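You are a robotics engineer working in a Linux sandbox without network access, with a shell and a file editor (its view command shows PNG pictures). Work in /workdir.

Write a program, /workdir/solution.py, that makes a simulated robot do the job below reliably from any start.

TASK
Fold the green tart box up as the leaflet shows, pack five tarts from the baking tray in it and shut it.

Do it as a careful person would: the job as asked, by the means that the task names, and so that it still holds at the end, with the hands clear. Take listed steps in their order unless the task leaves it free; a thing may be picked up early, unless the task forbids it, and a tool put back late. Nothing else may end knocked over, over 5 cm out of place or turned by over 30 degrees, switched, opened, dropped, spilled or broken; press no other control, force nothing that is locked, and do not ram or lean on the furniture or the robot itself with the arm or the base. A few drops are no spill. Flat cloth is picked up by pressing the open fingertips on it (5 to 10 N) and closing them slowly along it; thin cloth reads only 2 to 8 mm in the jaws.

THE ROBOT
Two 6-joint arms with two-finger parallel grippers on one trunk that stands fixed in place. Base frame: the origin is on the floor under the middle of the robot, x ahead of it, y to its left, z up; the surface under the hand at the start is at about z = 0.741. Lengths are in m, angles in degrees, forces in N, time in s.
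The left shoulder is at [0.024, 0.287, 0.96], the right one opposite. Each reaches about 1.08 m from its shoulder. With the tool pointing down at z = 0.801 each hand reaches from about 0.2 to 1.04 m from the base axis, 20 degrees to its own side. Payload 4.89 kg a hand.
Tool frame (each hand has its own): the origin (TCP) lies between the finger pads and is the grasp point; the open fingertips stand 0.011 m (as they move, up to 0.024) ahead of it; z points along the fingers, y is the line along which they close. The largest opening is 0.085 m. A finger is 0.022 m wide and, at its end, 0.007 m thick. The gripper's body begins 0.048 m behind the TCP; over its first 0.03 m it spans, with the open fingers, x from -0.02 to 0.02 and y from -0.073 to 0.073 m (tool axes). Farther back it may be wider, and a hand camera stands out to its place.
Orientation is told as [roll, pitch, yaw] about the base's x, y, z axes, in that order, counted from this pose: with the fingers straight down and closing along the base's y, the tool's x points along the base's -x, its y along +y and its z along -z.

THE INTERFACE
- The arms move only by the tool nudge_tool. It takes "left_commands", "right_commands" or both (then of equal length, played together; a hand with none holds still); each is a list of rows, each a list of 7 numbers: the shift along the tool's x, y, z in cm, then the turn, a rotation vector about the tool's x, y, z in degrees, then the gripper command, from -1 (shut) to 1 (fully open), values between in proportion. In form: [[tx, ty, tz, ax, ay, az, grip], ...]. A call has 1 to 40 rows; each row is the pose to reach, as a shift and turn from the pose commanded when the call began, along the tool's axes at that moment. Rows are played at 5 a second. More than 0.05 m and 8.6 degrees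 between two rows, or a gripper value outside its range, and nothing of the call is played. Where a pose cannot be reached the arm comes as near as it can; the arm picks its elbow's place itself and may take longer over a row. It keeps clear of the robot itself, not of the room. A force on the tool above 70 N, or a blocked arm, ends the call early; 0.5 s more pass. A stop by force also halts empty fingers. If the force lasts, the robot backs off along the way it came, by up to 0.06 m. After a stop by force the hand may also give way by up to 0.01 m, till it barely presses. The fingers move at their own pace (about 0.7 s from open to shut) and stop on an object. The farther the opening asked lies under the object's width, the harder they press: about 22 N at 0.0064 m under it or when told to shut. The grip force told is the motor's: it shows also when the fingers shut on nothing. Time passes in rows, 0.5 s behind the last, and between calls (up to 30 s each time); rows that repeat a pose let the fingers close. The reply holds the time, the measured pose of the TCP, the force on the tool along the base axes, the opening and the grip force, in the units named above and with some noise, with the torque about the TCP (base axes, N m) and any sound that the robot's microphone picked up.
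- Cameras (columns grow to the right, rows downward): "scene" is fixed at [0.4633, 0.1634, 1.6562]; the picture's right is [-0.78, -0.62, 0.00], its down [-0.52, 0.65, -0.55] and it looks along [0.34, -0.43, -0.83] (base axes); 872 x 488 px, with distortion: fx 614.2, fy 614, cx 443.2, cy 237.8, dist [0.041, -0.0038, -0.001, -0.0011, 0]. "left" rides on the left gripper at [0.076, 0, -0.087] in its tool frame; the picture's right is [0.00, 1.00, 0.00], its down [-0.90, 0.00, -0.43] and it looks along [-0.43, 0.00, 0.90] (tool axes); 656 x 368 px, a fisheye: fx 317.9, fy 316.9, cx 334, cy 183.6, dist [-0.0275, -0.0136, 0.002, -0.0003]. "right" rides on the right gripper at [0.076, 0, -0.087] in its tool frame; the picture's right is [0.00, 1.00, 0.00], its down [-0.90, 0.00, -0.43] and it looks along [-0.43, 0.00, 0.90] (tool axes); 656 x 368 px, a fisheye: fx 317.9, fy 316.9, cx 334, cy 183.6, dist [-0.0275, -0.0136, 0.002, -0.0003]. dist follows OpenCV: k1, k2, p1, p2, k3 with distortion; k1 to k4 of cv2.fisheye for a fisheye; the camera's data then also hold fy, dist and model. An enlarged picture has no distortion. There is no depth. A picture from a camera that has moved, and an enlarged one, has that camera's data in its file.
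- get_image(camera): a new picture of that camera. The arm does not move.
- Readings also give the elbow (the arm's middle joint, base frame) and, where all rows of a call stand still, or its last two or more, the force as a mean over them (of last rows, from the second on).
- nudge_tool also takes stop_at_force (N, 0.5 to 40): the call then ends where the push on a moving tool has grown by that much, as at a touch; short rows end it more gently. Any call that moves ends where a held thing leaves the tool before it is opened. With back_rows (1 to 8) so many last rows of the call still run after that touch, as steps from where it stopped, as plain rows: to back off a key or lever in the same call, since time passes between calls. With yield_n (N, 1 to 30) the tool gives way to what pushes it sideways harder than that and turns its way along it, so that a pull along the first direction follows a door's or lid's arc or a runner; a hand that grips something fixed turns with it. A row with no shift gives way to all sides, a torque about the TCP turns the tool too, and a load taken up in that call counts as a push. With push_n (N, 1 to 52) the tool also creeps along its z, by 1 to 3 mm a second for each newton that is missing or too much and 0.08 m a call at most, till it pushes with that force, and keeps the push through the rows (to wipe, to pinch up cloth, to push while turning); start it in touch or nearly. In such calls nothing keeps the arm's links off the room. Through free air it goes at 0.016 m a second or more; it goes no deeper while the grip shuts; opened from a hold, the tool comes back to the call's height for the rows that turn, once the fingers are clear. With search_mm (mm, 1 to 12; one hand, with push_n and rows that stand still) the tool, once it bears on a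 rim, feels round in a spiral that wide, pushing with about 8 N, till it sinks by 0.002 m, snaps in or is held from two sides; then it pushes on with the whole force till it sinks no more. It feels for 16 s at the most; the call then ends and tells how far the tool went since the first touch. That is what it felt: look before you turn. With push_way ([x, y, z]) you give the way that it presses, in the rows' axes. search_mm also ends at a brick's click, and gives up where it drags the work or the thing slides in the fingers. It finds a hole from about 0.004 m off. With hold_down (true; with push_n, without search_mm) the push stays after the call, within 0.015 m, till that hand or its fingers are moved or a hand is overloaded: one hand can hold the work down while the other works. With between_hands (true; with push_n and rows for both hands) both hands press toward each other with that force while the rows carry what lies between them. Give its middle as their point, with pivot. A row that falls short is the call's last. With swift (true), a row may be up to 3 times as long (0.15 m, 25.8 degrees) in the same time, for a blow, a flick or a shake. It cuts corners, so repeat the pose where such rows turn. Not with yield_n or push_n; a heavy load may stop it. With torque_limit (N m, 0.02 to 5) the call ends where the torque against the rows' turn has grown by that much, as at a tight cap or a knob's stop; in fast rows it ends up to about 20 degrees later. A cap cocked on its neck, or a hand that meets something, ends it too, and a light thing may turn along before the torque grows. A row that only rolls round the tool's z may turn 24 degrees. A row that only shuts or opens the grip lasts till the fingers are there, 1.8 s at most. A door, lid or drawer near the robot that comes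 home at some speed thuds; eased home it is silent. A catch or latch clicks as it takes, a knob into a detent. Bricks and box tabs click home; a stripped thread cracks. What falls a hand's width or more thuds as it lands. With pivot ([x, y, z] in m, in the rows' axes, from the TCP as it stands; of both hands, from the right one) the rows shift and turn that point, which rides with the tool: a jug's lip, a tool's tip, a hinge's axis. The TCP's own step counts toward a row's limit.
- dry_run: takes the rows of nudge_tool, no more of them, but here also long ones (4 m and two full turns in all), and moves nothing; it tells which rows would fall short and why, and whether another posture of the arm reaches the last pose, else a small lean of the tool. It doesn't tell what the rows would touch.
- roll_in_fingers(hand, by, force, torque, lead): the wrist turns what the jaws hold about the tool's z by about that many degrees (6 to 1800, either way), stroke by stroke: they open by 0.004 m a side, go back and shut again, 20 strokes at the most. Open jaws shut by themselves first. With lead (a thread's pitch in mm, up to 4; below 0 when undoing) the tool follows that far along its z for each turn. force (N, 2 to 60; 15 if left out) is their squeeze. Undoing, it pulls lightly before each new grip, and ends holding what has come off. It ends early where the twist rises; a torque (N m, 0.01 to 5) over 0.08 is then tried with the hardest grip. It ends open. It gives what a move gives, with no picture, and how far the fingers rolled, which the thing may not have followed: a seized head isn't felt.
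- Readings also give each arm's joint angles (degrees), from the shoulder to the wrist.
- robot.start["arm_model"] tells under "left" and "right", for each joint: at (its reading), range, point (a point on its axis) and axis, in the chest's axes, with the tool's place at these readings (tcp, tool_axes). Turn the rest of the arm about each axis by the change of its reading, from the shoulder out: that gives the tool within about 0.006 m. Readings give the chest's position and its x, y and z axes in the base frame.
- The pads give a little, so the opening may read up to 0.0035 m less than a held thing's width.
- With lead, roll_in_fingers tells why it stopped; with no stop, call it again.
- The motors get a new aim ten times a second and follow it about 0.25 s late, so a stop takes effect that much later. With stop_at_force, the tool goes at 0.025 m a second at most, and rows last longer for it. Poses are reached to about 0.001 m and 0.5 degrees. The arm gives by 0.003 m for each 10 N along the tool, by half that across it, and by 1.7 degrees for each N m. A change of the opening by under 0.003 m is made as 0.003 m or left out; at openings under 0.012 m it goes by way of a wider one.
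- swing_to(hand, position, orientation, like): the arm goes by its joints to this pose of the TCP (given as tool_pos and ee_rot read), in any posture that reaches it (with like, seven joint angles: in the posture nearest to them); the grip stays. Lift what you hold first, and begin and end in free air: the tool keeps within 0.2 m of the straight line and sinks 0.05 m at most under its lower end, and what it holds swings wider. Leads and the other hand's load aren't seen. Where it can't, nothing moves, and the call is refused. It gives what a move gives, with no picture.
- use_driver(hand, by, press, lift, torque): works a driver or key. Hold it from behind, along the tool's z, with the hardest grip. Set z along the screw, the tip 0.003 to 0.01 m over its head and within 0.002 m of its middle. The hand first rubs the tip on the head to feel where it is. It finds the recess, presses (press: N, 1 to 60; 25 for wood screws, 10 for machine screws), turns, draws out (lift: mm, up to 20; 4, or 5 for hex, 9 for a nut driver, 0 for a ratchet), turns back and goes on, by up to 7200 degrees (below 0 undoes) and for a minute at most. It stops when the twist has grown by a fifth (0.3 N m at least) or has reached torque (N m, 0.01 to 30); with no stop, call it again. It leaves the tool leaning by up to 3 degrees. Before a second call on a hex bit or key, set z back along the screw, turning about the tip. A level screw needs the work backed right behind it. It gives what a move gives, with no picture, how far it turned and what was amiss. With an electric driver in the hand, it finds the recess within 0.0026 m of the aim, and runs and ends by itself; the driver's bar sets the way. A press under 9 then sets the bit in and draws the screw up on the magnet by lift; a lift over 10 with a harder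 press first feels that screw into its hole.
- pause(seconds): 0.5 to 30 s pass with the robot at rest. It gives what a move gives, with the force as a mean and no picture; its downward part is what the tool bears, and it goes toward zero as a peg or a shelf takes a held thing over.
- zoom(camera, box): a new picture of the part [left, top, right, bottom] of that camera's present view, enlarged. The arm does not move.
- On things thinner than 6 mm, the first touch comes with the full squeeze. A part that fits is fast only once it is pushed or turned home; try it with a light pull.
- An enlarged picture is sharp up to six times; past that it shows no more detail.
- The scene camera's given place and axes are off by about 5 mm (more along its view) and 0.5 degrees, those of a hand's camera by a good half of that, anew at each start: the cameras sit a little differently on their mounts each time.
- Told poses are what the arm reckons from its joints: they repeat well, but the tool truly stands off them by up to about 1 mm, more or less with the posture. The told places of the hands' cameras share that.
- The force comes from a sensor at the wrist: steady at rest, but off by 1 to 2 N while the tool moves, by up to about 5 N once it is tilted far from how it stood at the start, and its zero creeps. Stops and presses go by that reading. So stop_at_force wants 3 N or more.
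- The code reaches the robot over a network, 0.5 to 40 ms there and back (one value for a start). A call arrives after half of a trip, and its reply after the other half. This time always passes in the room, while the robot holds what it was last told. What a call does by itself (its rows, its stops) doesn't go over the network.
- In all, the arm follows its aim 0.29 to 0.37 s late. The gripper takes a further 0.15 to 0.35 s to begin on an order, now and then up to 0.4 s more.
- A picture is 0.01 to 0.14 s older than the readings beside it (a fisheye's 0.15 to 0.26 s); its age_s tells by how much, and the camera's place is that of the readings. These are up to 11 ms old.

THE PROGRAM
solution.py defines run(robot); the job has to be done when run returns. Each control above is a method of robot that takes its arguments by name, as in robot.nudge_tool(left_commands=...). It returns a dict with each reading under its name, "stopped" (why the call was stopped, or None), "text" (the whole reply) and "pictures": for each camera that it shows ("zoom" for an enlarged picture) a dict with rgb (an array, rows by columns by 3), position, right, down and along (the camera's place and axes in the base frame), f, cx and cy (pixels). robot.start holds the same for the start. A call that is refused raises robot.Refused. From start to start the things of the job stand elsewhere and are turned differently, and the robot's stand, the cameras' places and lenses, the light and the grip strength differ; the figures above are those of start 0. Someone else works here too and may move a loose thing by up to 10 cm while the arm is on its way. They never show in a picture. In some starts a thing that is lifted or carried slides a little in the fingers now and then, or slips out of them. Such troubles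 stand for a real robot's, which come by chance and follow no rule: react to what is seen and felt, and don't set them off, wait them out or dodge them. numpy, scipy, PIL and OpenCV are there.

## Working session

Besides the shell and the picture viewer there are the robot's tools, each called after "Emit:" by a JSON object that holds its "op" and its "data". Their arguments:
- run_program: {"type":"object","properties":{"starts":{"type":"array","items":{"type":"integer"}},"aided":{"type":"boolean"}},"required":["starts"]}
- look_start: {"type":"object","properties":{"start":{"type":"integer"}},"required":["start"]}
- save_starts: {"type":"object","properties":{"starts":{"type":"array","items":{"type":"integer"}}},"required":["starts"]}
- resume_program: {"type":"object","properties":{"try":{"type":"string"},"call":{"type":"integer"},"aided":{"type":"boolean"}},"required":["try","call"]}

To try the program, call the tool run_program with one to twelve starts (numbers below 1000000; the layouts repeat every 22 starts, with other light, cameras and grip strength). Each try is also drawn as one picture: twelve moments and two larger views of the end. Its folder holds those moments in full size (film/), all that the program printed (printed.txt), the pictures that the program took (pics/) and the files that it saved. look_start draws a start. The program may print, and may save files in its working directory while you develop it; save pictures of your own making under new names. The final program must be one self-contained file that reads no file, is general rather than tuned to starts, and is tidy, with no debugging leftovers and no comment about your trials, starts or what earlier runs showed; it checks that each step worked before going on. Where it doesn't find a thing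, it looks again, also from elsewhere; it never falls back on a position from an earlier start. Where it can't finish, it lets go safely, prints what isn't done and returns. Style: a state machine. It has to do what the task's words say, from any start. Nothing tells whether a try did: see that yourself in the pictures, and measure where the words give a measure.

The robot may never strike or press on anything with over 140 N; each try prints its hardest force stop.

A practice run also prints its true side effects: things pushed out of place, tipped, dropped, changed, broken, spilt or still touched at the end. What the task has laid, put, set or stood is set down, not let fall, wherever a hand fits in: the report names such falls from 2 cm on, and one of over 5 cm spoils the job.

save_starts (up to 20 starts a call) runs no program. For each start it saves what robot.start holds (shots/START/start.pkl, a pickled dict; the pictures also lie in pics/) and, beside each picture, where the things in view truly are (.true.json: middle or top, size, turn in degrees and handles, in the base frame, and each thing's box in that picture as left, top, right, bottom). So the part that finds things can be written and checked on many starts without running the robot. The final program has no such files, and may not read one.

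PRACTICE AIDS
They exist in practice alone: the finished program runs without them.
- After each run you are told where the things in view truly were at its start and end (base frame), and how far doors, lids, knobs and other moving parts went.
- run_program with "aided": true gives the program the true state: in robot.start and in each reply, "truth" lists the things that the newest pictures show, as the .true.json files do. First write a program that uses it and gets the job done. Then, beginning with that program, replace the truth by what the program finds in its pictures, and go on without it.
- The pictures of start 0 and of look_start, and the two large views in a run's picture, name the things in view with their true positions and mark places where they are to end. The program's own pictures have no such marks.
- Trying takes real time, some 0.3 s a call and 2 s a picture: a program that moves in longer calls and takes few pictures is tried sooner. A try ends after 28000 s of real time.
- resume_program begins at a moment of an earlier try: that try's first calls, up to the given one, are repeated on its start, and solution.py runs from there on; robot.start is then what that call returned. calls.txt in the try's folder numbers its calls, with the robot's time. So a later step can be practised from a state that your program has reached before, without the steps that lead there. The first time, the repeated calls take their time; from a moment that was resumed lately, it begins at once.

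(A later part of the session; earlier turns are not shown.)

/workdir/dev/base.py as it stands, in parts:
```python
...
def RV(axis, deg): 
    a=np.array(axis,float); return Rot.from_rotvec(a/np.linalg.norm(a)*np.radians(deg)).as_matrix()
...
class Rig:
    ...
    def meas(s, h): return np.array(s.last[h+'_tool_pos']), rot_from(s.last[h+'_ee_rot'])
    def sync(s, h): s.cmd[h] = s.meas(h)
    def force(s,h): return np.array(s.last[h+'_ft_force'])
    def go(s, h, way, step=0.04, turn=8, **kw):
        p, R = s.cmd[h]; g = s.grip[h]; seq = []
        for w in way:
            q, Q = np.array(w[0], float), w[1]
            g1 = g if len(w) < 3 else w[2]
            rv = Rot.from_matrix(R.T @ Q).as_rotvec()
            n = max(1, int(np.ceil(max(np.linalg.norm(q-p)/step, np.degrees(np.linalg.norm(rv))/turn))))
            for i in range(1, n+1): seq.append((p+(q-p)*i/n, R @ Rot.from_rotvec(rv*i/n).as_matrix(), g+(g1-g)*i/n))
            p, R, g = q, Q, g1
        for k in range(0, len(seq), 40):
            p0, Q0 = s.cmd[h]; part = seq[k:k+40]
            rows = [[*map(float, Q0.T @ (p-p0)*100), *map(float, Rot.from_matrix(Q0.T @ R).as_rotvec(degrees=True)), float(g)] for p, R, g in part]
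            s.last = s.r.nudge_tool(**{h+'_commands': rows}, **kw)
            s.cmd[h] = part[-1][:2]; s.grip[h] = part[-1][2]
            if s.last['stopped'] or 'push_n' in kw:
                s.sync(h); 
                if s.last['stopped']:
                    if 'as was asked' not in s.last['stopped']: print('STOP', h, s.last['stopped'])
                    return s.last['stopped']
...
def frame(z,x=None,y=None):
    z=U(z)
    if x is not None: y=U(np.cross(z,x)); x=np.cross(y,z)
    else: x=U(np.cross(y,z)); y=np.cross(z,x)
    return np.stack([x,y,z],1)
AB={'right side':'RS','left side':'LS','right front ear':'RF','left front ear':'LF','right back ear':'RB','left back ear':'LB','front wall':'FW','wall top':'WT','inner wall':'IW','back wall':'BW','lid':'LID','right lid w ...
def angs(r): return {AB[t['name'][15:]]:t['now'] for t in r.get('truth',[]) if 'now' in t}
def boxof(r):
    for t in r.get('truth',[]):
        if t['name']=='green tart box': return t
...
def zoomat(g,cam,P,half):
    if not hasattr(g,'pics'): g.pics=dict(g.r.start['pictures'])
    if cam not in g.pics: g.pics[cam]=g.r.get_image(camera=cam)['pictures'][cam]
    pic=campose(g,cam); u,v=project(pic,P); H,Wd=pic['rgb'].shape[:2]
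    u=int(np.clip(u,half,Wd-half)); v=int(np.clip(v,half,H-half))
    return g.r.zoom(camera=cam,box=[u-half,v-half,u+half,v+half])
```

View /tmp/m.png

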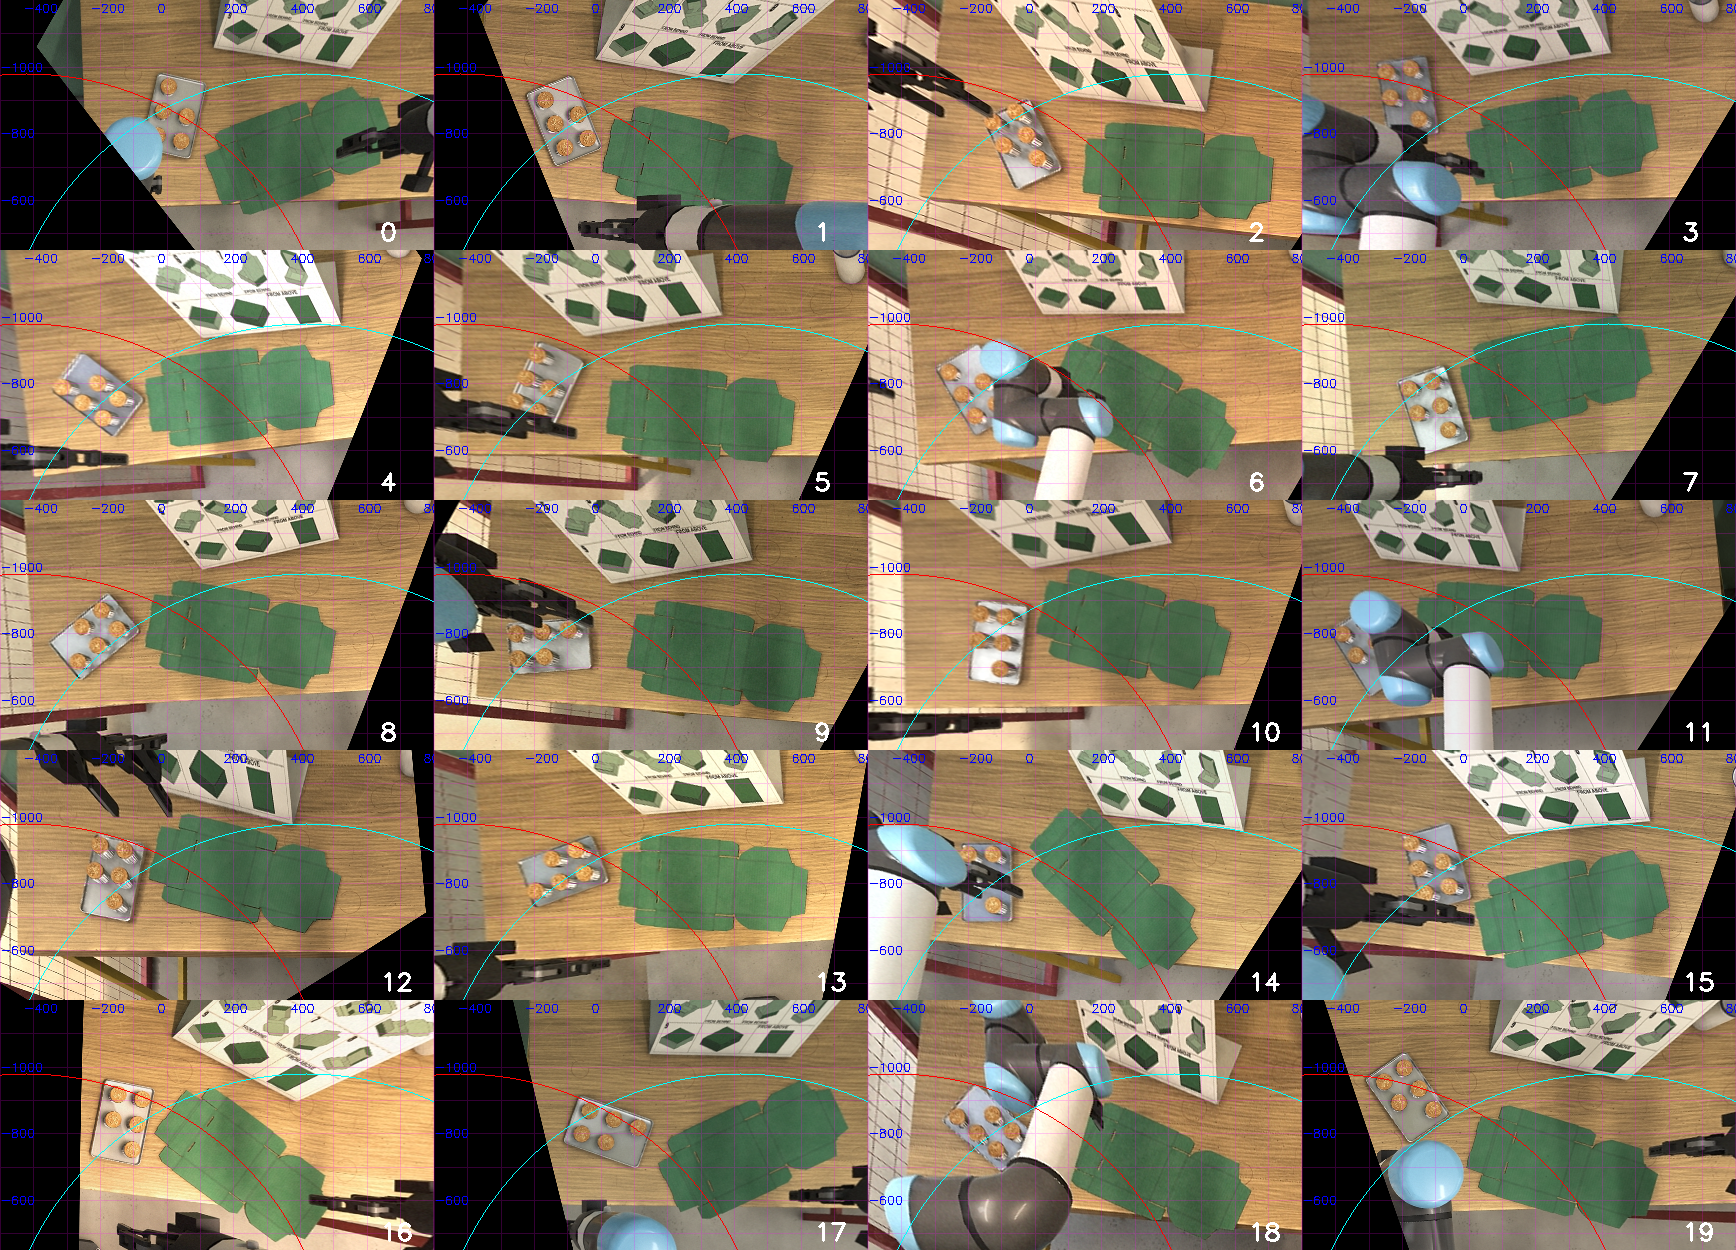

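```bash
cd /workdir
cat >> dev/base.py <<'EOF'
sin=lambda a: np.sin(np.radians(a)); cos=lambda a: np.cos(np.radians(a))
PIV={'RS':(86.5,0),'LS':(-86.5,0),'FW':(0,-91.5),'BW':(0,91.5)}
def tipz(w): return -33.0+np.sqrt(57.15**2-(w/2-5.2)**2)   # finger tip z (mm) at opening w (mm)
class Dev(Rig):
    def __init__(s,robot,zt=None):
        Rig.__init__(s,robot); s.A={}; s.zt=zt; s.pics=dict(robot.start['pictures']); s.upd()
    def upd(s,r=None):
        r=r or s.last; b=boxof(r); s.A.update(angs(r))
        if b is None: print('no box'); return
        if s.zt is None: s.zt=b['centre'][2]-0.002
        P=[(0,0)];Q=[b['centre'][:2]]
        for t in r['truth']:
            k=AB.get(t['name'][15:])
            if k in PIV: P.append(PIV[k]);Q.append(t['pivot'][:2])
        P=np.array(P)/1000;Q=np.array(Q); yaw=b['yaw']
        if len(P)>3:
            a=(P-P.mean(0))@[1,1j];q=(Q-Q.mean(0))@[1,1j]; yaw=np.degrees(np.angle((q*a.conj()).sum()))
        s.yaw=yaw%360; s.Rb=RV([0,0,1],yaw); s.c=np.r_[Q.mean(0)-s.Rb[:2,:2]@P.mean(0),s.zt]
    def W(s,*p): return s.c+s.Rb@np.array(p,float)/1000
    def P(s,p,R,w=0,off=(0,0,0)):
        R=s.Rb@R; return (s.W(*p)-R@(np.array(off)+[0,0,tipz(max(w,0))])/1000,R,float(np.clip(w/42.5-1,-1,1)))
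    def at(s,h,off=(0,0,0)):
        p,R=s.meas(h); return s.Rb.T@(p-s.c+R@(np.array(off)+[0,0,tipz(s.last[h+'_opening']*1000)])/1000)*1000
    def rep(s,tag,h='right',off=(0,0,0),keys=None):
        s.A.update(angs(s.last)); b=boxof(s.last); a=angs(s.last)
        d='' if b is None else ' box%s %d t%d'%(np.round(s.Rb.T@(b['centre']-s.c)*1000).astype(int),(b['yaw']-s.yaw+180.5)%360//1-180,b['tilt'])
        snd=[v for k,v in s.last.items() if 'sound' in k or 'heard' in k]
        print(tag,'#%d'%s.r.n,'F',np.round(s.Rb.T@s.last.get(h+'_mean force',s.force(h)),1),'at',np.round(s.at(h,off),1),'w%.1f'%(s.last[h+'_opening']*1000),' '.join(f'{k}{v:.0f}' for k,v in sorted(a.items()) if (k in keys if keys else abs(v)>=1))+d,*snd)
    def hold(s,h,p,R,w=0,F=30,high=120):
        s.go(h,[s.P((p[0],p[1],high),R,w)]*2+[s.P((p[0],p[1],18),R,w)])
        s.go(h,[s.P((p[0],p[1],0),R,w)],stop_at_force=5,step=0.003)
        s.go(h,[s.cmd[h]]*4,push_n=F,push_way=list(map(float,s.cmd[h][1].T@[0,0,-1])),hold_down=True)
    def up(s,h,dz=0.12):
        p,R=s.cmd[h]; s.go(h,[(p+[0,0,0.012],R),(p+[0,0,dz],R)],step=0.025); s.sync(h)
class Count:
    def __init__(s,r,n=0): s._r=r; s.n=n; s.start=r.start; s.Refused=r.Refused
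    def __getattr__(s,k):
        f=getattr(s._r,k)
        def call(**kw):
            s.n+=1; return f(**kw)
        return call
def drag(g,xy,yaw):
    R=frame([0,0,-1],x=[1,0,0])
    g.go('right',[g.P((0,40,100),R,85),g.P((0,40,15),R,85)])
    g.go('right',[g.P((0,40,0),R,85)],stop_at_force=5,step=0.003)
    z=g.at('right')[2]
    g.c[:2]=xy; g.Rb=RV([0,0,1],yaw); g.yaw=yaw
    g.go('right',[g.cmd['right']]*3+[g.P((0,40,z),R,85)],push_n=10,step=0.01,turn=3); g.rep('drag')
    g.up('right'); g.upd()
EOF
cat > dev/e.py <<'EOF'
def lift(g,sx,lean0,lean1,amax,over,shrink):
    off=(0,-5*sx,0)
    def T(x,z,lean): return g.P((sx*x,15,z),frame([sx*sin(lean),0,-cos(lean)],x=[0,1,0]),0,off)
    g.go('right',[T(150,100,lean0)]*2+[T(144,8,lean0),T(144,4,lean0)])
    g.go('right',[T(144,-5,lean0)],step=0.001,stop_at_force=3); z0=g.at('right',off)[2]; g.rep('table',off=off)
    g.go('right',[T(142,z0-0.7,lean0),T(139-over,z0-1,lean0)],step=0.002); g.rep('in',off=off)
    for a in range(5,amax+1,4):
        r=52.5-over-shrink*a
        g.go('right',[T(86.5+r*cos(a),z0+52.5*sin(a),lean0+(lean1-lean0)*a/amax)],step=0.003); g.rep('up%d'%a,off=off)
    g.go('right',[T(150,30,lean1)]); g.rep('rel',off=off)
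    g.up('right')
def run(robot):
    g=Dev(Count(robot))
    drag(g,(0.75,-0.2),180)
    RL=frame([0,sin(40),-cos(40)],x=[0,-1,0])
    g.go('right',[g.P((100,120,150),frame([0,0,-1],x=[0,1,0]))])
    g.hold('left',(0,-10),RL,60); g.rep('hold','left'); g.upd()
    lift(g,1,5,25,29,6,0.0)
    g.go('right',[g.P((100,120,150),frame([0,0,-1],x=[0,1,0])),g.P((-100,120,150),frame([0,0,-1],x=[0,1,0]))]); g.upd()
    lift(g,-1,0,0,29,6,0.0)
EOF
cat dev/base.py dev/e.py > solution.py
```

```text
(no output)
```

Emit:
{"op": "run_program", "data": {"starts": [8], "aided": true}}

```text
start 8: the program ran to its end; ended at 58 s after 33 calls; force stops 0; side effects: tart box is still touched; picture: runs/011_start8/film.png
truly, at the start (base frame, m): green tart box middle [0.799, -0.149, 0.742], turned 170.0 degrees; tart middle [0.803, 0.127, 0.756], turned 40.0 degrees; green tart box inside top [0.799, -0.151, 0.744], turned 170.0 degrees; tart middle [0.811, 0.23, 0.756], turned -170.0 degrees; tart middle [0.755, 0.184, 0.756], turned 140.0 degrees; tart middle [0.859, 0.173, 0.756], turned 90.0 degrees; tart middle [0.707, 0.242, 0.756], turned -120.0 degrees; green tart box right back ear middle [0.669, -0.246, 0.742], turned to 0.0 degrees (shut 90.0, open 0.0); green tart box right side middle [0.688, -0.131, 0.742], turned to 0.0 degrees (shut 90.0, open 0.0); green tart box right lid wing middle [0.66, -0.362, 0.742], turned to 0.0 degrees (shut 90.0, open 0.0); green tart box right front ear middle [0.708, -0.015, 0.742], turned to -0.0 degrees (shut 90.0, open 0.0); baking tray middle [0.783, 0.207, 0.746], turned 40.0 degrees; green tart box back wall middle [0.78, -0.265, 0.742], turned to -0.0 degrees (shut 90.0, open 0.0); green tart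 box lid middle [0.761, -0.375, 0.742], turned to 0.0 degrees (shut 90.0, open 0.0); green tart box front wall middle [0.819, -0.034, 0.742], turned to -0.0 degrees (shut 90.0, open 0.0)
truly, at the end (base frame, m): green tart box middle [0.757, -0.188, 0.742], turned 176.0 degrees; tart middle [0.803, 0.127, 0.756], turned 40.0 degrees; green tart box inside top [0.757, -0.19, 0.744], turned 176.0 degrees; tart middle [0.811, 0.23, 0.756], turned -170.0 degrees; tart middle [0.755, 0.184, 0.756], turned 140.0 degrees; tart middle [0.707, 0.242, 0.756], turned -120.0 degrees; green tart box front wall middle [0.765, -0.071, 0.743], turned to 0.0 degrees (shut 90.0, open 0.0); green tart box left side middle [0.869, -0.196, 0.747], turned to 9.2 degrees (shut 90.0, open 0.0); green tart box right side middle [0.646, -0.181, 0.743], turned to 0.1 degrees (shut 90.0, open 0.0); green tart box wall top middle [0.767, -0.043, 0.743], turned to -0.0 degrees (shut 90.0, open 0.0); green tart box back wall middle [0.75, -0.305, 0.742], turned to 0.0 degrees (shut 90.0, open 0.0); green tart box left front ear middle [0.877, -0.079, 0.747], turned to 0.0 degrees (shut 90.0, open 0.0); green tart box right front ear middle [0.653, -0.064, 0.743], turned to 0.0 degrees (shut 90.0, open 0.0); green tart box inner wall middle [0.769, -0.014, 0.743], turned to -0.0 degrees (shut 90.0, open 0.0); green tart box left back ear middle [0.861, -0.312, 0.747], turned to 0.0 degrees (shut 90.0, open 0.0); green tart box right back ear middle [0.638, -0.298, 0.743], turned to 0.0 degrees (shut 90.0, open 0.0)
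truly, parts that move: green tart box right back ear turns from 90 (shut) to 0 (open) degrees: 0 at the start, 0 to 0 on the way, 0 at the end; green tart box right side turns from 90 (shut) to 0 (open) degrees: 0 at the start, 0 to 14.3 on the way, 0.1 at the end; green tart box right lid wing turns from 90 (shut) to 0 (open) degrees: 0 at the start, 0 to 0 on the way, 0 at the end; green tart box right front ear turns from 90 (shut) to 0 (open) degrees: -0 at the start, -0 to -0 on the way, 0 at the end; green tart box back wall turns from 90 (shut) to 0 (open) degrees: -0 at the start, -0 to -0 on the way, 0 at the end; green tart box lid turns from 90 (shut) to 0 (open) degrees: 0 at the start, 0 to 0 on the way, 0 at the end; green tart box front wall turns from 90 (shut) to 0 (open) degrees: -0 at the start, -0 to -0 on the way, 0 at the end; green tart box left side turns from 90 (shut) to 0 (open) degrees: 0 at the start, 0 to 30 on the way, 9.2 at the end
drag #3 F [-2.9 -3.7 10.2] at [-1.5 38.4  5.1] w86.0  box[ -8 -12   2] -4 t0
hold #8 F [ 3.5  0.5 22.8] at [ -0.8 -10.   10.2] w61.6  box[0 0 2] 0 t0
table #10 F [ 1.2 -0.9  1.8] at [144.7  15.3   1.5] w0.0  box[0 0 2] 0 t0
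in #11 F [12.  -0.8  6.8] at [136.7  15.    1.8] w0.0  box[0 0 2] 0 t0
up5 #12 F [ 9.9 -1.3 -0.6] at [136.6  15.3   4.5] w0.0 RS3 box[-1  0  2] 0 t0
up9 #13 F [10.8  1.4 -1.3] at [136.2  15.4   8. ] w0.0 RS7 box[-1  0  2] 0 t0
up13 #14 F [10.  -0.1 -2.1] at [135.6  15.1  11.1] w0.0 RS10 box[-1  0  2] 0 t0
up17 #15 F [10.1  1.5 -2.5] at [135.1  15.2  14.4] w0.0 RS14 box[-1  0  2] 0 t0
up21 #16 F [ 1.  -0.3 -0.4] at [129.2  15.2  19.8] w0.0  box[-1  0  2] 0 t0
up25 #17 F [ 0.8 -0.2 -0.4] at [128.4  14.9  22.9] w0.0  box[-1  0  2] 0 t0
up29 #18 F [ 1.  -0.1 -0.4] at [126.5  15.8  26.4] w0.0  box[-1  0  2] 0 t0
rel #19 F [ 0.9 -0.2 -0.2] at [149.6  15.5  28.9] w0.0  box[-1  0  2] 0 t0
table #23 F [ 0.3 -0.7  1.1] at [-143.7   16.2    1.8] w0.0  box[0 0 2] 0 t0
in #24 F [-13.5  -2.3   0.2] at [-137.3   14.4    1.9] w0.0  box[0 0 2] 0 t0
up5 #25 F [-12.6  -0.6  -0.9] at [-136.8   14.5    7.2] w0.0 LS6 box[0 0 2] 0 t0
up9 #26 F [-12.6  -0.5  -1.3] at [-136.3   14.8   10.9] w0.0 LS10 box[0 0 2] 0 t0
up13 #27 F [-13.   -0.6  -1.3] at [-135.7   15.    13.8] w0.0 LS14 box[0 0 2] 0 t0
up17 #28 F [-12.9  -0.9  -1.2] at [-134.6   14.9   17.1] w0.0 LS18 box[0 0 2] 0 t0
up21 #29 F [-12.   -0.4  -0.8] at [-133.4   15.1   20.9] w0.0 LS22 box[0 0 2] 0 t0
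up25 #30 F [-10.4  -0.4  -0.5] at [-131.6   15.    24.8] w0.0 LS27 box[1 0 2] 0 t0
up29 #31 F [-9.3 -0.7 -0.8] at [-130.1   15.1   28. ] w0.0 LS30 box[1 0 2] 0 t0
rel #32 F [0.1 0.2 0.2] at [-148.8   14.4   30.3] w0.0 LS9 box[1 0 2] 0 t0
```

```bash
cd /workdir
cat > dev/e.py <<'EOF'
V=frame([0,0,-1],x=[0,1,0])
def side(g,sx,top,y=25):
    off=(0,-5*sx,0)
    def T(x,z): return g.P((sx*x,y,z),V,0,off)
    g.go('right',[T(150,100)]*2+[T(144,8),T(144,5)])
    g.go('right',[T(144,-2),T(144,-2)],step=0.001,stop_at_force=3); z0=g.at('right',off)[2]; g.rep('table',off=off)
    g.go('right',[T(142,z0-0.7),T(133,z0-1)],step=0.002); g.rep('in',off=off)
    g.go('right',[T(86.5+46.5*cos(a),z0+50*sin(a)) for a in range(4,33,4)],step=0.003); g.rep('up32',off=off)
    g.go('right',[T(86.5+46.5*cos(a)+(a-32)*0.1,z0+50*sin(a)-(a-32)*0.1) for a in range(36,57,4)],step=0.003); g.rep('up56',off=off)
    g.go('right',[T(100,41),T(91,40)],step=0.003); g.rep('up90',off=off)
    for lo,hi in ((95,131),(135,top+1)):
        path=[T(86.5+40*cos(a)+1.5*sin(a),2.5+40*sin(a)-1.5*cos(a)) for a in range(lo,hi,5)]
        g.go('right',path+path[-1:]*2); g.rep('over',off=off)
    g.go('right',[T(86.5+40*cos(a)+1.5*sin(a),2.5+40*sin(a)-1.5*cos(a)) for a in range(top,89,-10)]+[T(118,42),T(120,100)]); g.rep('rel',off=off)
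def ear(g,sx,sy,top,h='right',R=None,a0=-45):
    s=g.A[('RS','LS')[sx<0]]; key=('R','L')[sx<0]+('B','F')[sy<0]
    up=np.array([sx*cos(s),0,sin(s)]); inw=np.array([-sx*sin(s),0,cos(s)]); out=np.array([0,sy,0]); H=np.array([sx*86.5,sy*88.2,2.5])
    def T(a,dz=0):
        n=-sin(a)*out+cos(a)*inw
        p=H+up*22+42*(cos(a)*out+sin(a)*inw)-n*(1.5+11*abs(n[1])+12*abs(n[0]))
        return g.P(p+[0,0,dz],V if R is None else R)
    g.go(h,[T(a0,80),T(a0)])
    g.go(h,[T(a) for a in range(a0,91,9)]); g.rep('ear90',h)
    g.go(h,[T(a) for a in np.linspace(95,top,12)]+[T(top)]*2); g.rep('ear',h)
    g.go(h,[T(a) for a in np.linspace(top,60,8)]+[T(60,80)]); g.rep('rel',h)
def run(robot):
    g=Dev(Count(robot))
    drag(g,(0.72,-0.2),180)
    RL=frame([0,sin(40),-cos(40)],x=[0,-1,0])
    g.go('right',[g.P((100,120,150),V)])
    g.hold('left',(-30,0),RL,50); g.upd()
    side(g,1,155)
    g.go('right',[g.P((100,120,150),V),g.P((-100,120,150),V)]); g.up('left',0.04)
    g.hold('left',(30,0),RL,50,high=40); g.upd()
    side(g,-1,155)
    g.up('left',0.04); g.hold('left',(0,-60),RL,50,high=40); g.upd()
    ear(g,-1,1,165); ear(g,1,1,165)
    robot.get_image(camera='scene')
EOF
sed -i "s/g.go('right',\[g.cmd\['right'\]\]\*3+\[g.P((0,40,z),R,85)\],push_n=10/g.go('right',[g.cmd['right']]*6+[g.P((0,40,z),R,85)],push_n=10/" dev/base.py
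cat dev/base.py dev/e.py > solution.py
```

```text
(no output)
```

Emit:
{"op": "run_program", "data": {"starts": [8], "aided": true}}

```text
start 8: the program ran to its end; ended at 107 s after 44 calls; force stops 0; side effects: tart box is still touched; picture: runs/012_start8/film.png
truly, at the start (base frame, m): green tart box middle [0.799, -0.149, 0.742], turned 170.0 degrees; tart middle [0.803, 0.127, 0.756], turned 40.0 degrees; green tart box inside top [0.799, -0.151, 0.744], turned 170.0 degrees; tart middle [0.811, 0.23, 0.756], turned -170.0 degrees; tart middle [0.755, 0.184, 0.756], turned 140.0 degrees; tart middle [0.859, 0.173, 0.756], turned 90.0 degrees; tart middle [0.707, 0.242, 0.756], turned -120.0 degrees; green tart box right back ear middle [0.669, -0.246, 0.742], turned to 0.0 degrees (shut 90.0, open 0.0); green tart box right side middle [0.688, -0.131, 0.742], turned to 0.0 degrees (shut 90.0, open 0.0); green tart box right lid wing middle [0.66, -0.362, 0.742], turned to 0.0 degrees (shut 90.0, open 0.0); green tart box right front ear middle [0.708, -0.015, 0.742], turned to -0.0 degrees (shut 90.0, open 0.0); baking tray middle [0.783, 0.207, 0.746], turned 40.0 degrees; green tart box back wall middle [0.78, -0.265, 0.742], turned to -0.0 degrees (shut 90.0, open 0.0); green tart box lid middle [0.761, -0.375, 0.742], turned to 0.0 degrees (shut 90.0, open 0.0); green tart box front wall middle [0.819, -0.034, 0.742], turned to -0.0 degrees (shut 90.0, open 0.0)
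truly, at the end (base frame, m): green tart box middle [0.731, -0.188, 0.742], turned 177.0 degrees; tart middle [0.803, 0.127, 0.756], turned 40.0 degrees; green tart box inside top [0.731, -0.189, 0.744], turned 177.0 degrees; tart middle [0.811, 0.23, 0.756], turned -170.0 degrees; tart middle [0.755, 0.184, 0.756], turned 140.0 degrees; tart middle [0.859, 0.173, 0.756], turned 90.0 degrees; tart middle [0.707, 0.242, 0.756], turned -120.0 degrees; green tart box front wall middle [0.737, -0.07, 0.742], turned to 0.0 degrees (shut 90.0, open 0.0); green tart box wall top middle [0.738, -0.042, 0.743], turned to -0.0 degrees (shut 90.0, open 0.0); green tart box right back ear middle [0.657, -0.276, 0.777], turned to 83.5 degrees (shut 90.0, open 0.0); green tart box inner wall middle [0.74, -0.013, 0.743], turned to -0.0 degrees (shut 90.0, open 0.0); green tart box right front ear middle [0.637, -0.066, 0.765], turned to -7.8 degrees (shut 90.0, open 0.0); green tart box left front ear middle [0.848, -0.076, 0.747], turned to 0.2 degrees (shut 90.0, open 0.0); green tart box right side middle [0.635, -0.183, 0.766], turned to 68.2 degrees (shut 90.0, open 0.0); green tart box left side middle [0.843, -0.193, 0.747], turned to 9.0 degrees (shut 90.0, open 0.0); green tart box back wall middle [0.726, -0.305, 0.742], turned to 0.0 degrees (shut 90.0, open 0.0)
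truly, parts that move: green tart box right back ear turns from 90 (shut) to 0 (open) degrees: 0 at the start, -23 to 159.1 on the way, 83.5 at the end; green tart box right side turns from 90 (shut) to 0 (open) degrees: 0 at the start, 0 to 145 on the way, 68.2 at the end; green tart box right lid wing turns from 90 (shut) to 0 (open) degrees: 0 at the start, 0 to 0 on the way, 0 at the end; green tart box right front ear turns from 90 (shut) to 0 (open) degrees: -0 at the start, -23 to 0.1 on the way, -7.8 at the end; green tart box back wall turns from 90 (shut) to 0 (open) degrees: -0 at the start, -0 to -0 on the way, 0 at the end; green tart box lid turns from 90 (shut) to 0 (open) degrees: 0 at the start, 0 to 0 on the way, 0 at the end; green tart box front wall turns from 90 (shut) to 0 (open) degrees: -0 at the start, -0 to -0 on the way, 0 at the end; green tart box left side turns from 90 (shut) to 0 (open) degrees: 0 at the start, -0.1 to 33.6 on the way, 9 at the end
drag #3 F [-3.8 -2.3 10.5] at [-1.4 38.8  5. ] w86.0  box[-11 -13   2] -3 t0
table #10 F [-0.3 -0.   0.5] at [144.4  24.7  -1.2] w0.0  box[0 0 2] 0 t0
in #11 F [ 9.2 -0.2  3.9] at [136.2  24.4  -0.9] w0.0  box[-1  0  2] 0 t0
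up32 #12 F [ 9.6  1.4 -0.7] at [129.4  24.8  23.8] w0.0 RS30 box[-1  0  2] 0 t0
up56 #13 F [7.3 0.4 1.6] at [117.7  24.8  38.3] w0.0 RS51 box[-1  0  2] 0 t0
up90 #14 F [ 6.1  1.6 19.1] at [91.3 24.7 48.1] w0.0 RS84 box[-1  0  2] 0 t0
over #15 F [-2.4  0.8  9.7] at [59.7 24.3 39.2] w0.0 RS126 box[-1  0  2] 0 t0
over #16 F [ 7.   1.  13.5] at [51.  24.6 26.3] w0.0 RB-23 RF-23 RS145 box[-1  0  2] 0 t0
rel #17 F [ 0.1 -0.2 -0.1] at [119.5  24.7  99.4] w0.0 RB-8 RF-8 RS76 box[-1  0  2] 0 t0
STOP left stopped in row 3 (left hand): the held thing left the tool; the commanded pose is now the measured one
table #24 F [ 0.3 -0.5  1.6] at [-144.7   25.1    1.9] w0.0 RB-8 RF-8 RS76 box[0 0 2] 0 t0
in #25 F [-14.2   0.1  -0.1] at [-137.1   24.7    2. ] w0.0 RB-8 RF-8 RS76 box[0 0 2] 0 t0
up32 #26 F [-9.6  0.5  0.5] at [-128.9   25.3   29.8] w0.0 LS34 RB-8 RF-8 RS76 box[0 0 2] 0 t0
up56 #27 F [-0.2 -0.  -0.2] at [-114.8   24.2   41. ] w0.0 LS17 RB-8 RF-8 RS76 box[0 0 2] 0 t0
up90 #28 F [-0.4 -0.1 -0.1] at [-91.2  24.2  40. ] w0.0 LS17 RB-8 RF-8 RS76 box[0 0 2] 0 t0
over #29 F [-0.1 -0.1  0.2] at [-61.3  24.2  34.4] w0.0 LS17 RB-8 RF-8 RS76 box[0 0 2] 0 t0
over #30 F [-0.2 -0.1  0.2] at [-50.8  24.2  21.2] w0.0 LS17 RB-8 RF-8 RS76 box[0 0 2] 0 t0
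rel #31 F [-0.2 -0.1 -0.5] at [-119.    24.8   99.9] w0.0 LS17 RB-8 RF-8 RS76 box[0 0 2] 0 t0
STOP left stopped in row 3 (left hand): the held thing left the tool; the commanded pose is now the measured one
ear90 #37 F [-0.   0.1  0. ] at [-94.3 100.6  48.9] w0.0 LS9 RF-8 RS76 box[0 1 2] 0 t0
ear #38 F [0.1 0.  0.2] at [-101.    49.    26.5] w0.0 LS9 RF-8 RS76 box[0 1 2] 0 t0
rel #39 F [ 0.4 -0.3 -0.3] at [-97.4 119.8 117.5] w0.0 LS9 RF-8 RS76 box[0 1 2] 0 t0
ear90 #41 F [0.6 1.4 0.4] at [52.2 99.9 34.3] w0.0 LS9 RB91 RF-8 RS87 box[0 1 2] 0 t0
ear #42 F [-0.5  0.5  0.2] at [67.4 51.1 29.7] w0.0 LS9 RB159 RF-8 RS68 box[0 1 2] 0 t0
rel #43 F [ 0.1 -0.2  0. ] at [ 66.1 123.  110.3] w0.0 LS9 RB84 RF-8 RS68 box[0 1 2] 0 t0
```

```bash
cd /workdir
python3 - <<'EOF'
s=open('dev/base.py').read()
s=s.replace("s.pics=dict(robot.start['pictures']); s.upd()","s.pics=dict(robot.start.get('pictures',{})); s.upd()")
s=s.replace("p,R=s.cmd[h]; s.go(h,[(p+[0,0,0.012],R),(p+[0,0,dz],R)],step=0.025); s.sync(h)",
"""p,R=s.cmd[h]
        for k in range(3):
            if not s.go(h,[(s.cmd[h][0]+[0,0,0.012],R),(p+[0,0,dz],R)],step=0.025): break
        s.sync(h)""")
s=s.replace("if 'as was asked' not in s.last['stopped']:","if 'as was asked' not in s.last['stopped'] and 'held thing' not in s.last['stopped']:")
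s+='''
def fingers(w):
    P=[]
    for x,y,z0,z1 in ((11,6.5,0,37.5),(8.5,12.3,6.5,37.5),(14,14,37.5,60)):
        for z in np.arange(z0,z1,1.5):
            for a in np.linspace(-1,1,7):
                for s in (-1,1): P+= [(a*x,s*(y+w/2),-z),(s*x,a*(y+w/2),-z)]
    return np.array(P)
def against(H,e,t,n,r,u,L,span,R,w=0):
    p=H+r*e+u*t; Q=fingers(w)@R.T+p-H
    ok=(Q@e<L)&(Q@t>span[0])&(Q@t<span[1])
    return p-n*((Q[ok]@n).max()+1.5)
V=frame([0,0,-1],x=[0,1,0]); VX=frame([0,0,-1],x=[1,0,0])
def side(g,sx,top,y=25):
    off=(0,-5*sx,0); R=V
    def T(x,z): return g.P((sx*x,y,z),R,0,off)
    g.go('right',[T(150,100)]*2+[T(144,8),T(144,4)])
    g.go('right',[T(144,-3),T(144,-3)],step=0.001,stop_at_force=3); z0=g.at('right',off)[2]; g.rep('table',off=off)
    g.go('right',[T(142,z0-0.7),T(133,z0-1)],step=0.002)
    path=[T(86.5+46.5*cos(a),z0+50*sin(a)) for a in range(4,33,4)]
    g.go('right',path,step=0.003); g.rep('up32',off=off)
    g.go('right',[T(138,22),T(150,15)],step=0.005); g.rep('down',off=off); g.upd()
    off=(-11*sx,0,0); R=VX
    g.go('right',[T(143,10),T(143,0.5)])
    E=lambda a,c,h: T(86.5+(51-c)*cos(a)+1.5*sin(a),max(0.5,1.5+(51-c)*sin(a)-1.5*cos(a)-h))
    g.go('right',[E(a,np.interp(a,[20,70],[4.5,1.5]),7) for a in range(9,50,4)],step=0.003); g.rep('up49',off=off)
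    g.go('right',[E(a,np.interp(a,[20,70],[4.5,1.5]),7) for a in range(53,91,4)],step=0.004); g.rep('up90',off=off)
    C=lambda a: T(86.5+42*cos(a)+1.5*sin(a),1.5+42*sin(a)-1.5*cos(a))
    path=[C(a) for a in range(95,top+1,5)]
    g.go('right',path+path[-1:]*2); g.rep('over',off=off)
    g.go('right',[C(a) for a in range(top,89,-10)]+[T(112,45),T(112,100)]); g.rep('rel',off=off)
def ear(g,sx,sy,top,h='right',R=V,a0=-55):
    s=g.A[('RS','LS')[sx<0]]
    up=np.array([sx*cos(s),0,sin(s)]); inw=np.array([-sx*sin(s),0,cos(s)]); out=np.array([0,sy,0]); H=np.array([sx*86.5,sy*88.2,1.5])
    def T(a,dz=0): return g.P(against(H,cos(a)*out+sin(a)*inw,up,-sin(a)*out+cos(a)*inw,40,24,59,(3,49),R)+[0,0,dz],R)
    g.go(h,[T(a0,80),T(a0)])
    g.go(h,[T(a) for a in range(a0,91,9)]); g.rep('ear90',h)
    g.go(h,[T(a) for a in np.linspace(95,top,12)]+[T(top)]*2); g.rep('ear',h)
    g.go(h,[T(a) for a in np.linspace(top,70,8)]+[T(70,80)]); g.rep('rel',h)
'''
open('dev/base.py','w').write(s)
EOF
cat > dev/e.py <<'EOF'
def run(robot):
    g=Dev(Count(robot),0.7418)
    drag(g,(0.71,-0.21),183)
    RL=frame([0,sin(40),-cos(40)],x=[0,-1,0])
    g.go('right',[g.P((100,120,150),V)])
    g.hold('left',(-30,-10),RL,50); g.upd()
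    side(g,1,165)
    g.go('right',[g.P((100,120,150),V),g.P((-100,120,150),V)]); g.up('left',0.04)
    g.hold('left',(30,-10),RL,50,high=40); g.upd()
    side(g,-1,165)
    g.up('left',0.04); g.hold('left',(0,-60),RL,50,F=20,high=40); g.upd()
    ear(g,-1,1,165); ear(g,1,1,165)
    g.up('left'); 
    RE=frame([-0.3,0.3,-1],x=[1,-1,0]); g.go('left',[g.P((0,-170,150),RE)])
    RH=frame([0,-sin(35),-cos(35)],x=[0,1,0])
    g.hold('right',(0,45),RH,0,F=20); g.upd()
    ear(g,-1,-1,165,'left',RE); ear(g,1,-1,165,'left',RE)
    zoomat(g,'scene',g.W(0,0,0),130)
EOF
cat dev/base.py dev/e.py > solution.py
```

```text
(no output)
```

Emit:
{"op": "run_program", "data": {"starts": [8], "aided": true}}

```text
start 8: the program ran to its end; ended at 168 s after 61 calls; force stops 0; side effects: tart box is still touched; picture: runs/013_start8/film.png
truly, at the start (base frame, m): green tart box middle [0.799, -0.149, 0.742], turned 170.0 degrees; tart middle [0.803, 0.127, 0.756], turned 40.0 degrees; green tart box inside top [0.799, -0.151, 0.744], turned 170.0 degrees; tart middle [0.811, 0.23, 0.756], turned -170.0 degrees; tart middle [0.755, 0.184, 0.756], turned 140.0 degrees; tart middle [0.859, 0.173, 0.756], turned 90.0 degrees; tart middle [0.707, 0.242, 0.756], turned -120.0 degrees; green tart box right back ear middle [0.669, -0.246, 0.742], turned to 0.0 degrees (shut 90.0, open 0.0); green tart box right side middle [0.688, -0.131, 0.742], turned to 0.0 degrees (shut 90.0, open 0.0); green tart box right lid wing middle [0.66, -0.362, 0.742], turned to 0.0 degrees (shut 90.0, open 0.0); green tart box right front ear middle [0.708, -0.015, 0.742], turned to -0.0 degrees (shut 90.0, open 0.0); baking tray middle [0.783, 0.207, 0.746], turned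 40.0 degrees; green tart box back wall middle [0.78, -0.265, 0.742], turned to -0.0 degrees (shut 90.0, open 0.0); green tart box lid middle [0.761, -0.375, 0.742], turned to 0.0 degrees (shut 90.0, open 0.0); green tart box front wall middle [0.819, -0.034, 0.742], turned to -0.0 degrees (shut 90.0, open 0.0)
truly, at the end (base frame, m): green tart box middle [0.726, -0.195, 0.742], turned 179.0 degrees; tart middle [0.803, 0.127, 0.756], turned 40.0 degrees; green tart box inside top [0.726, -0.197, 0.744], turned 179.0 degrees; tart middle [0.811, 0.23, 0.756], turned -170.0 degrees; tart middle [0.755, 0.184, 0.756], turned 140.0 degrees; tart middle [0.859, 0.173, 0.756], turned 90.0 degrees; tart middle [0.707, 0.242, 0.756], turned -120.0 degrees; green tart box back wall middle [0.724, -0.312, 0.742], turned to 0.0 degrees (shut 90.0, open 0.0); green tart box right back ear middle [0.657, -0.286, 0.776], turned to 81.7 degrees (shut 90.0, open 0.0); green tart box left back ear middle [0.792, -0.287, 0.776], turned to 82.9 degrees (shut 90.0, open 0.0); green tart box right front ear middle [0.659, -0.101, 0.776], turned to 81.2 degrees (shut 90.0, open 0.0); green tart box right side middle [0.631, -0.194, 0.767], turned to 71.2 degrees (shut 90.0, open 0.0); green tart box left side middle [0.82, -0.196, 0.767], turned to 71.4 degrees (shut 90.0, open 0.0); green tart box front wall middle [0.727, -0.078, 0.743], turned to 0.0 degrees (shut 90.0, open 0.0); green tart box wall top middle [0.727, -0.049, 0.743], turned to -0.0 degrees (shut 90.0, open 0.0); green tart box inner wall middle [0.728, -0.02, 0.743], turned to -0.0 degrees (shut 90.0, open 0.0)
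truly, parts that move: green tart box right back ear turns from 90 (shut) to 0 (open) degrees: 0 at the start, -53.3 to 164.7 on the way, 81.7 at the end; green tart box right side turns from 90 (shut) to 0 (open) degrees: 0 at the start, 0 to 154.2 on the way, 71.2 at the end; green tart box right lid wing turns from 90 (shut) to 0 (open) degrees: 0 at the start, 0 to 0 on the way, 0 at the end; green tart box right front ear turns from 90 (shut) to 0 (open) degrees: -0 at the start, -53.3 to 154.1 on the way, 81.2 at the end; green tart box back wall turns from 90 (shut) to 0 (open) degrees: -0 at the start, -0 to 0.1 on the way, 0 at the end; green tart box lid turns from 90 (shut) to 0 (open) degrees: 0 at the start, 0 to 0 on the way, -0 at the end; green tart box front wall turns from 90 (shut) to 0 (open) degrees: -0 at the start, -0 to -0 on the way, 0 at the end; green tart box left side turns from 90 (shut) to 0 (open) degrees: 0 at the start, 0 to 150.9 on the way, 71.4 at the end
39.   3.3] w86.0  box[-14 -15   0] -4 t0
table #10 F [-0.1 -0.1  0.5] at [143.5  25.   -2. ] w0.0  box[0 0 0] 0 t0
up32 #12 F [-0.2 -0.5  0.2] at [125.9  24.6  26. ] w0.0 RS4 box[-1  0  0] 0 t0
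down #13 F [-0.4 -0.   0.2] at [149.7  24.3  16.2] w0.0 RS4 box[-1  0  0] 0 t0
up49 #15 F [13.   0.2  4.2] at [123.3  25.1  30.7] w0.0 RS40 box[-2  0  0] 0 t0
up90 #16 F [4.  0.8 1.6] at [89.4 24.9 44.4] w0.0 RS85 box[-2  0  0] 0 t0
over #17 F [10.8  0.1 20.1] at [46.  25.2 20.6] w0.0 RB-53 RF-53 RS154 box[-2  0  0] 0 t0
rel #18 F [ 0.  -0.1 -0.3] at [111.8  24.5 100.1] w0.0 RB-29 RF-29 RS81 box[-2  0  0] 0 t0
table #26 F [ 0.5 -0.5  1.8] at [-143.9   27.1    0.3] w0.0 RB-29 RF-29 RS81 box[0 0 0] 0 t0
up32 #28 F [-10.5  -0.7   0.6] at [-129.2   25.4   27.6] w0.0 LS33 RB-29 RF-29 RS81 box[1 0 0] 0 t0
down #29 F [0.1 0.  0. ] at [-149.9   24.7   15.2] w0.0 LS11 RB-29 RF-29 RS81 box[1 0 0] 0 t0
up49 #31 F [-6.1 -0.3  0.1] at [-120.8   25.2   30. ] w0.0 LS50 RB-29 RF-29 RS81 box[0 1 0] 0 t0
up90 #32 F [-3.8 -0.8 -0.7] at [-90.   25.3  43.3] w0.0 LS88 RB-29 RF-29 RS81 box[0 1 0] 0 t0
over #33 F [-8.4  0.8 19.2] at [-50.8  25.4  23. ] w0.0 LB-41 LF-41 LS151 RB-29 RF-29 RS81 box[0 1 0] 0 t0
rel #34 F [-0.6 -0.   0.1] at [-111.7   25.2   99.5] w0.0 LB-25 LS79 RB-29 RF-29 RS81 box[0 1 0] 0 t0
ear90 #41 F [-0.4  0.7 -0.2] at [-51.7 102.   31.7] w0.0 LB88 LF-25 LS86 RF-29 RS81 box[0 0 0] 0 t0
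ear #42 F [0.7 0.4 0.1] at [-66.9  53.   28.7] w0.0 LB162 LF-25 LS79 RF-29 RS81 box[-1  0  0] 0 t0
rel #43 F [ 0.1  0.2 -0.2] at [-59.2 116.5 110.6] w0.0 LB85 LF-25 LS79 RF-29 RS81 box[-1  0  0] 0 t0
ear90 #45 F [0.5 0.9 0.3] at [ 51.4 101.7  30.3] w0.0 LF-25 LS79 RB88 RF-29 RS86 box[-1  0  0] 0 t0
ear #46 F [-0.5 -0.1 -0.2] at [66.4 53.8 28.5] w0.0 LF-25 LS79 RB165 RF-29 RS81 box[-1  0  0] 0 t0
rel #47 F [-0.1 -0.5  0.1] at [ 59.  116.8 109. ] w0.0 LF-25 LS79 RB87 RF-29 RS81 box[-1  0  0] 0 t0
ear90 #54 F [-0.7 -0.4 -0.4] at [ -51.5 -103.1   32.5] w0.0 LB85 LF86 LS84 RB86 RS81 box[0 1 0] 0 t0
ear #55 F [ 0.2  0.1 -0.2] at [-67.8 -52.7  29.2] w0.0 LB84 LF157 LS72 RB86 RS81 box[0 1 0] 0 t0
rel #56 F [ 0.1  0.3 -0.5] at [ -59.1 -116.5  111.2] w0.0 LB83 LF82 LS71 RB86 RS81 box[0 1 0] 0 t0
ear90 #58 F [ 0.4 -0.8 -0.3] at [  52.2 -103.7   32.5] w0.0 LB83 LS71 RB86 RF84 RS82 box[0 1 0] 0 t0
ear #59 F [-0.4 -0.4 -0.6] at [ 64.  -55.3  30.4] w0.0 LB83 LF82 LS71 RB82 RF154 RS71 box[-1  1  0] 0 t0
rel #60 F [-0.4  0.2 -1.1] at [  58.7 -115.5  111.2] w0.0 LB83 LS71 RB82 RF81 RS71 box[-1  1  0] 0 t0
```

```bash
cd /workdir; cp runs/013_start8/pics/*zoom.png /tmp/m.png; cat > dev/e.py <<'EOF'
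def run(robot):
    g=Dev(Count(robot,61),0.7418); h='left'
    K=['FW','WT','IW','LS','RS','LF','RF']
    R=VX; off=(0,-5,0)   # tool y = -Y box
    print(R)
    T=lambda u,z,w=0: g.P((0,-91.5-u,z),R,w,(0,off[1]-w/2,0))
    g.go(h,[T(118,110),T(118,110),T(114,10),T(114,4)])
    g.go(h,[T(114,-3)]*2,step=0.001,stop_at_force=3); z0=g.at(h,off)[2]; g.rep('table',h,off,K)
    g.go(h,[T(112,z0-0.7),T(105.5,z0-1)],step=0.002); g.rep('in',h,off,K)
    for a in (4,8,14,20,26,32,38,44):
        g.go(h,[T(104.5*cos(a),z0+105*sin(a))],step=0.004); g.rep('up%d'%a,h,off,K)
    g.go(h,[T(105,60),T(120,40)],step=0.005); g.rep('rel',h,off,K)
EOF
cat dev/base.py dev/e.py > solution.py
```

```text
(no output)
```

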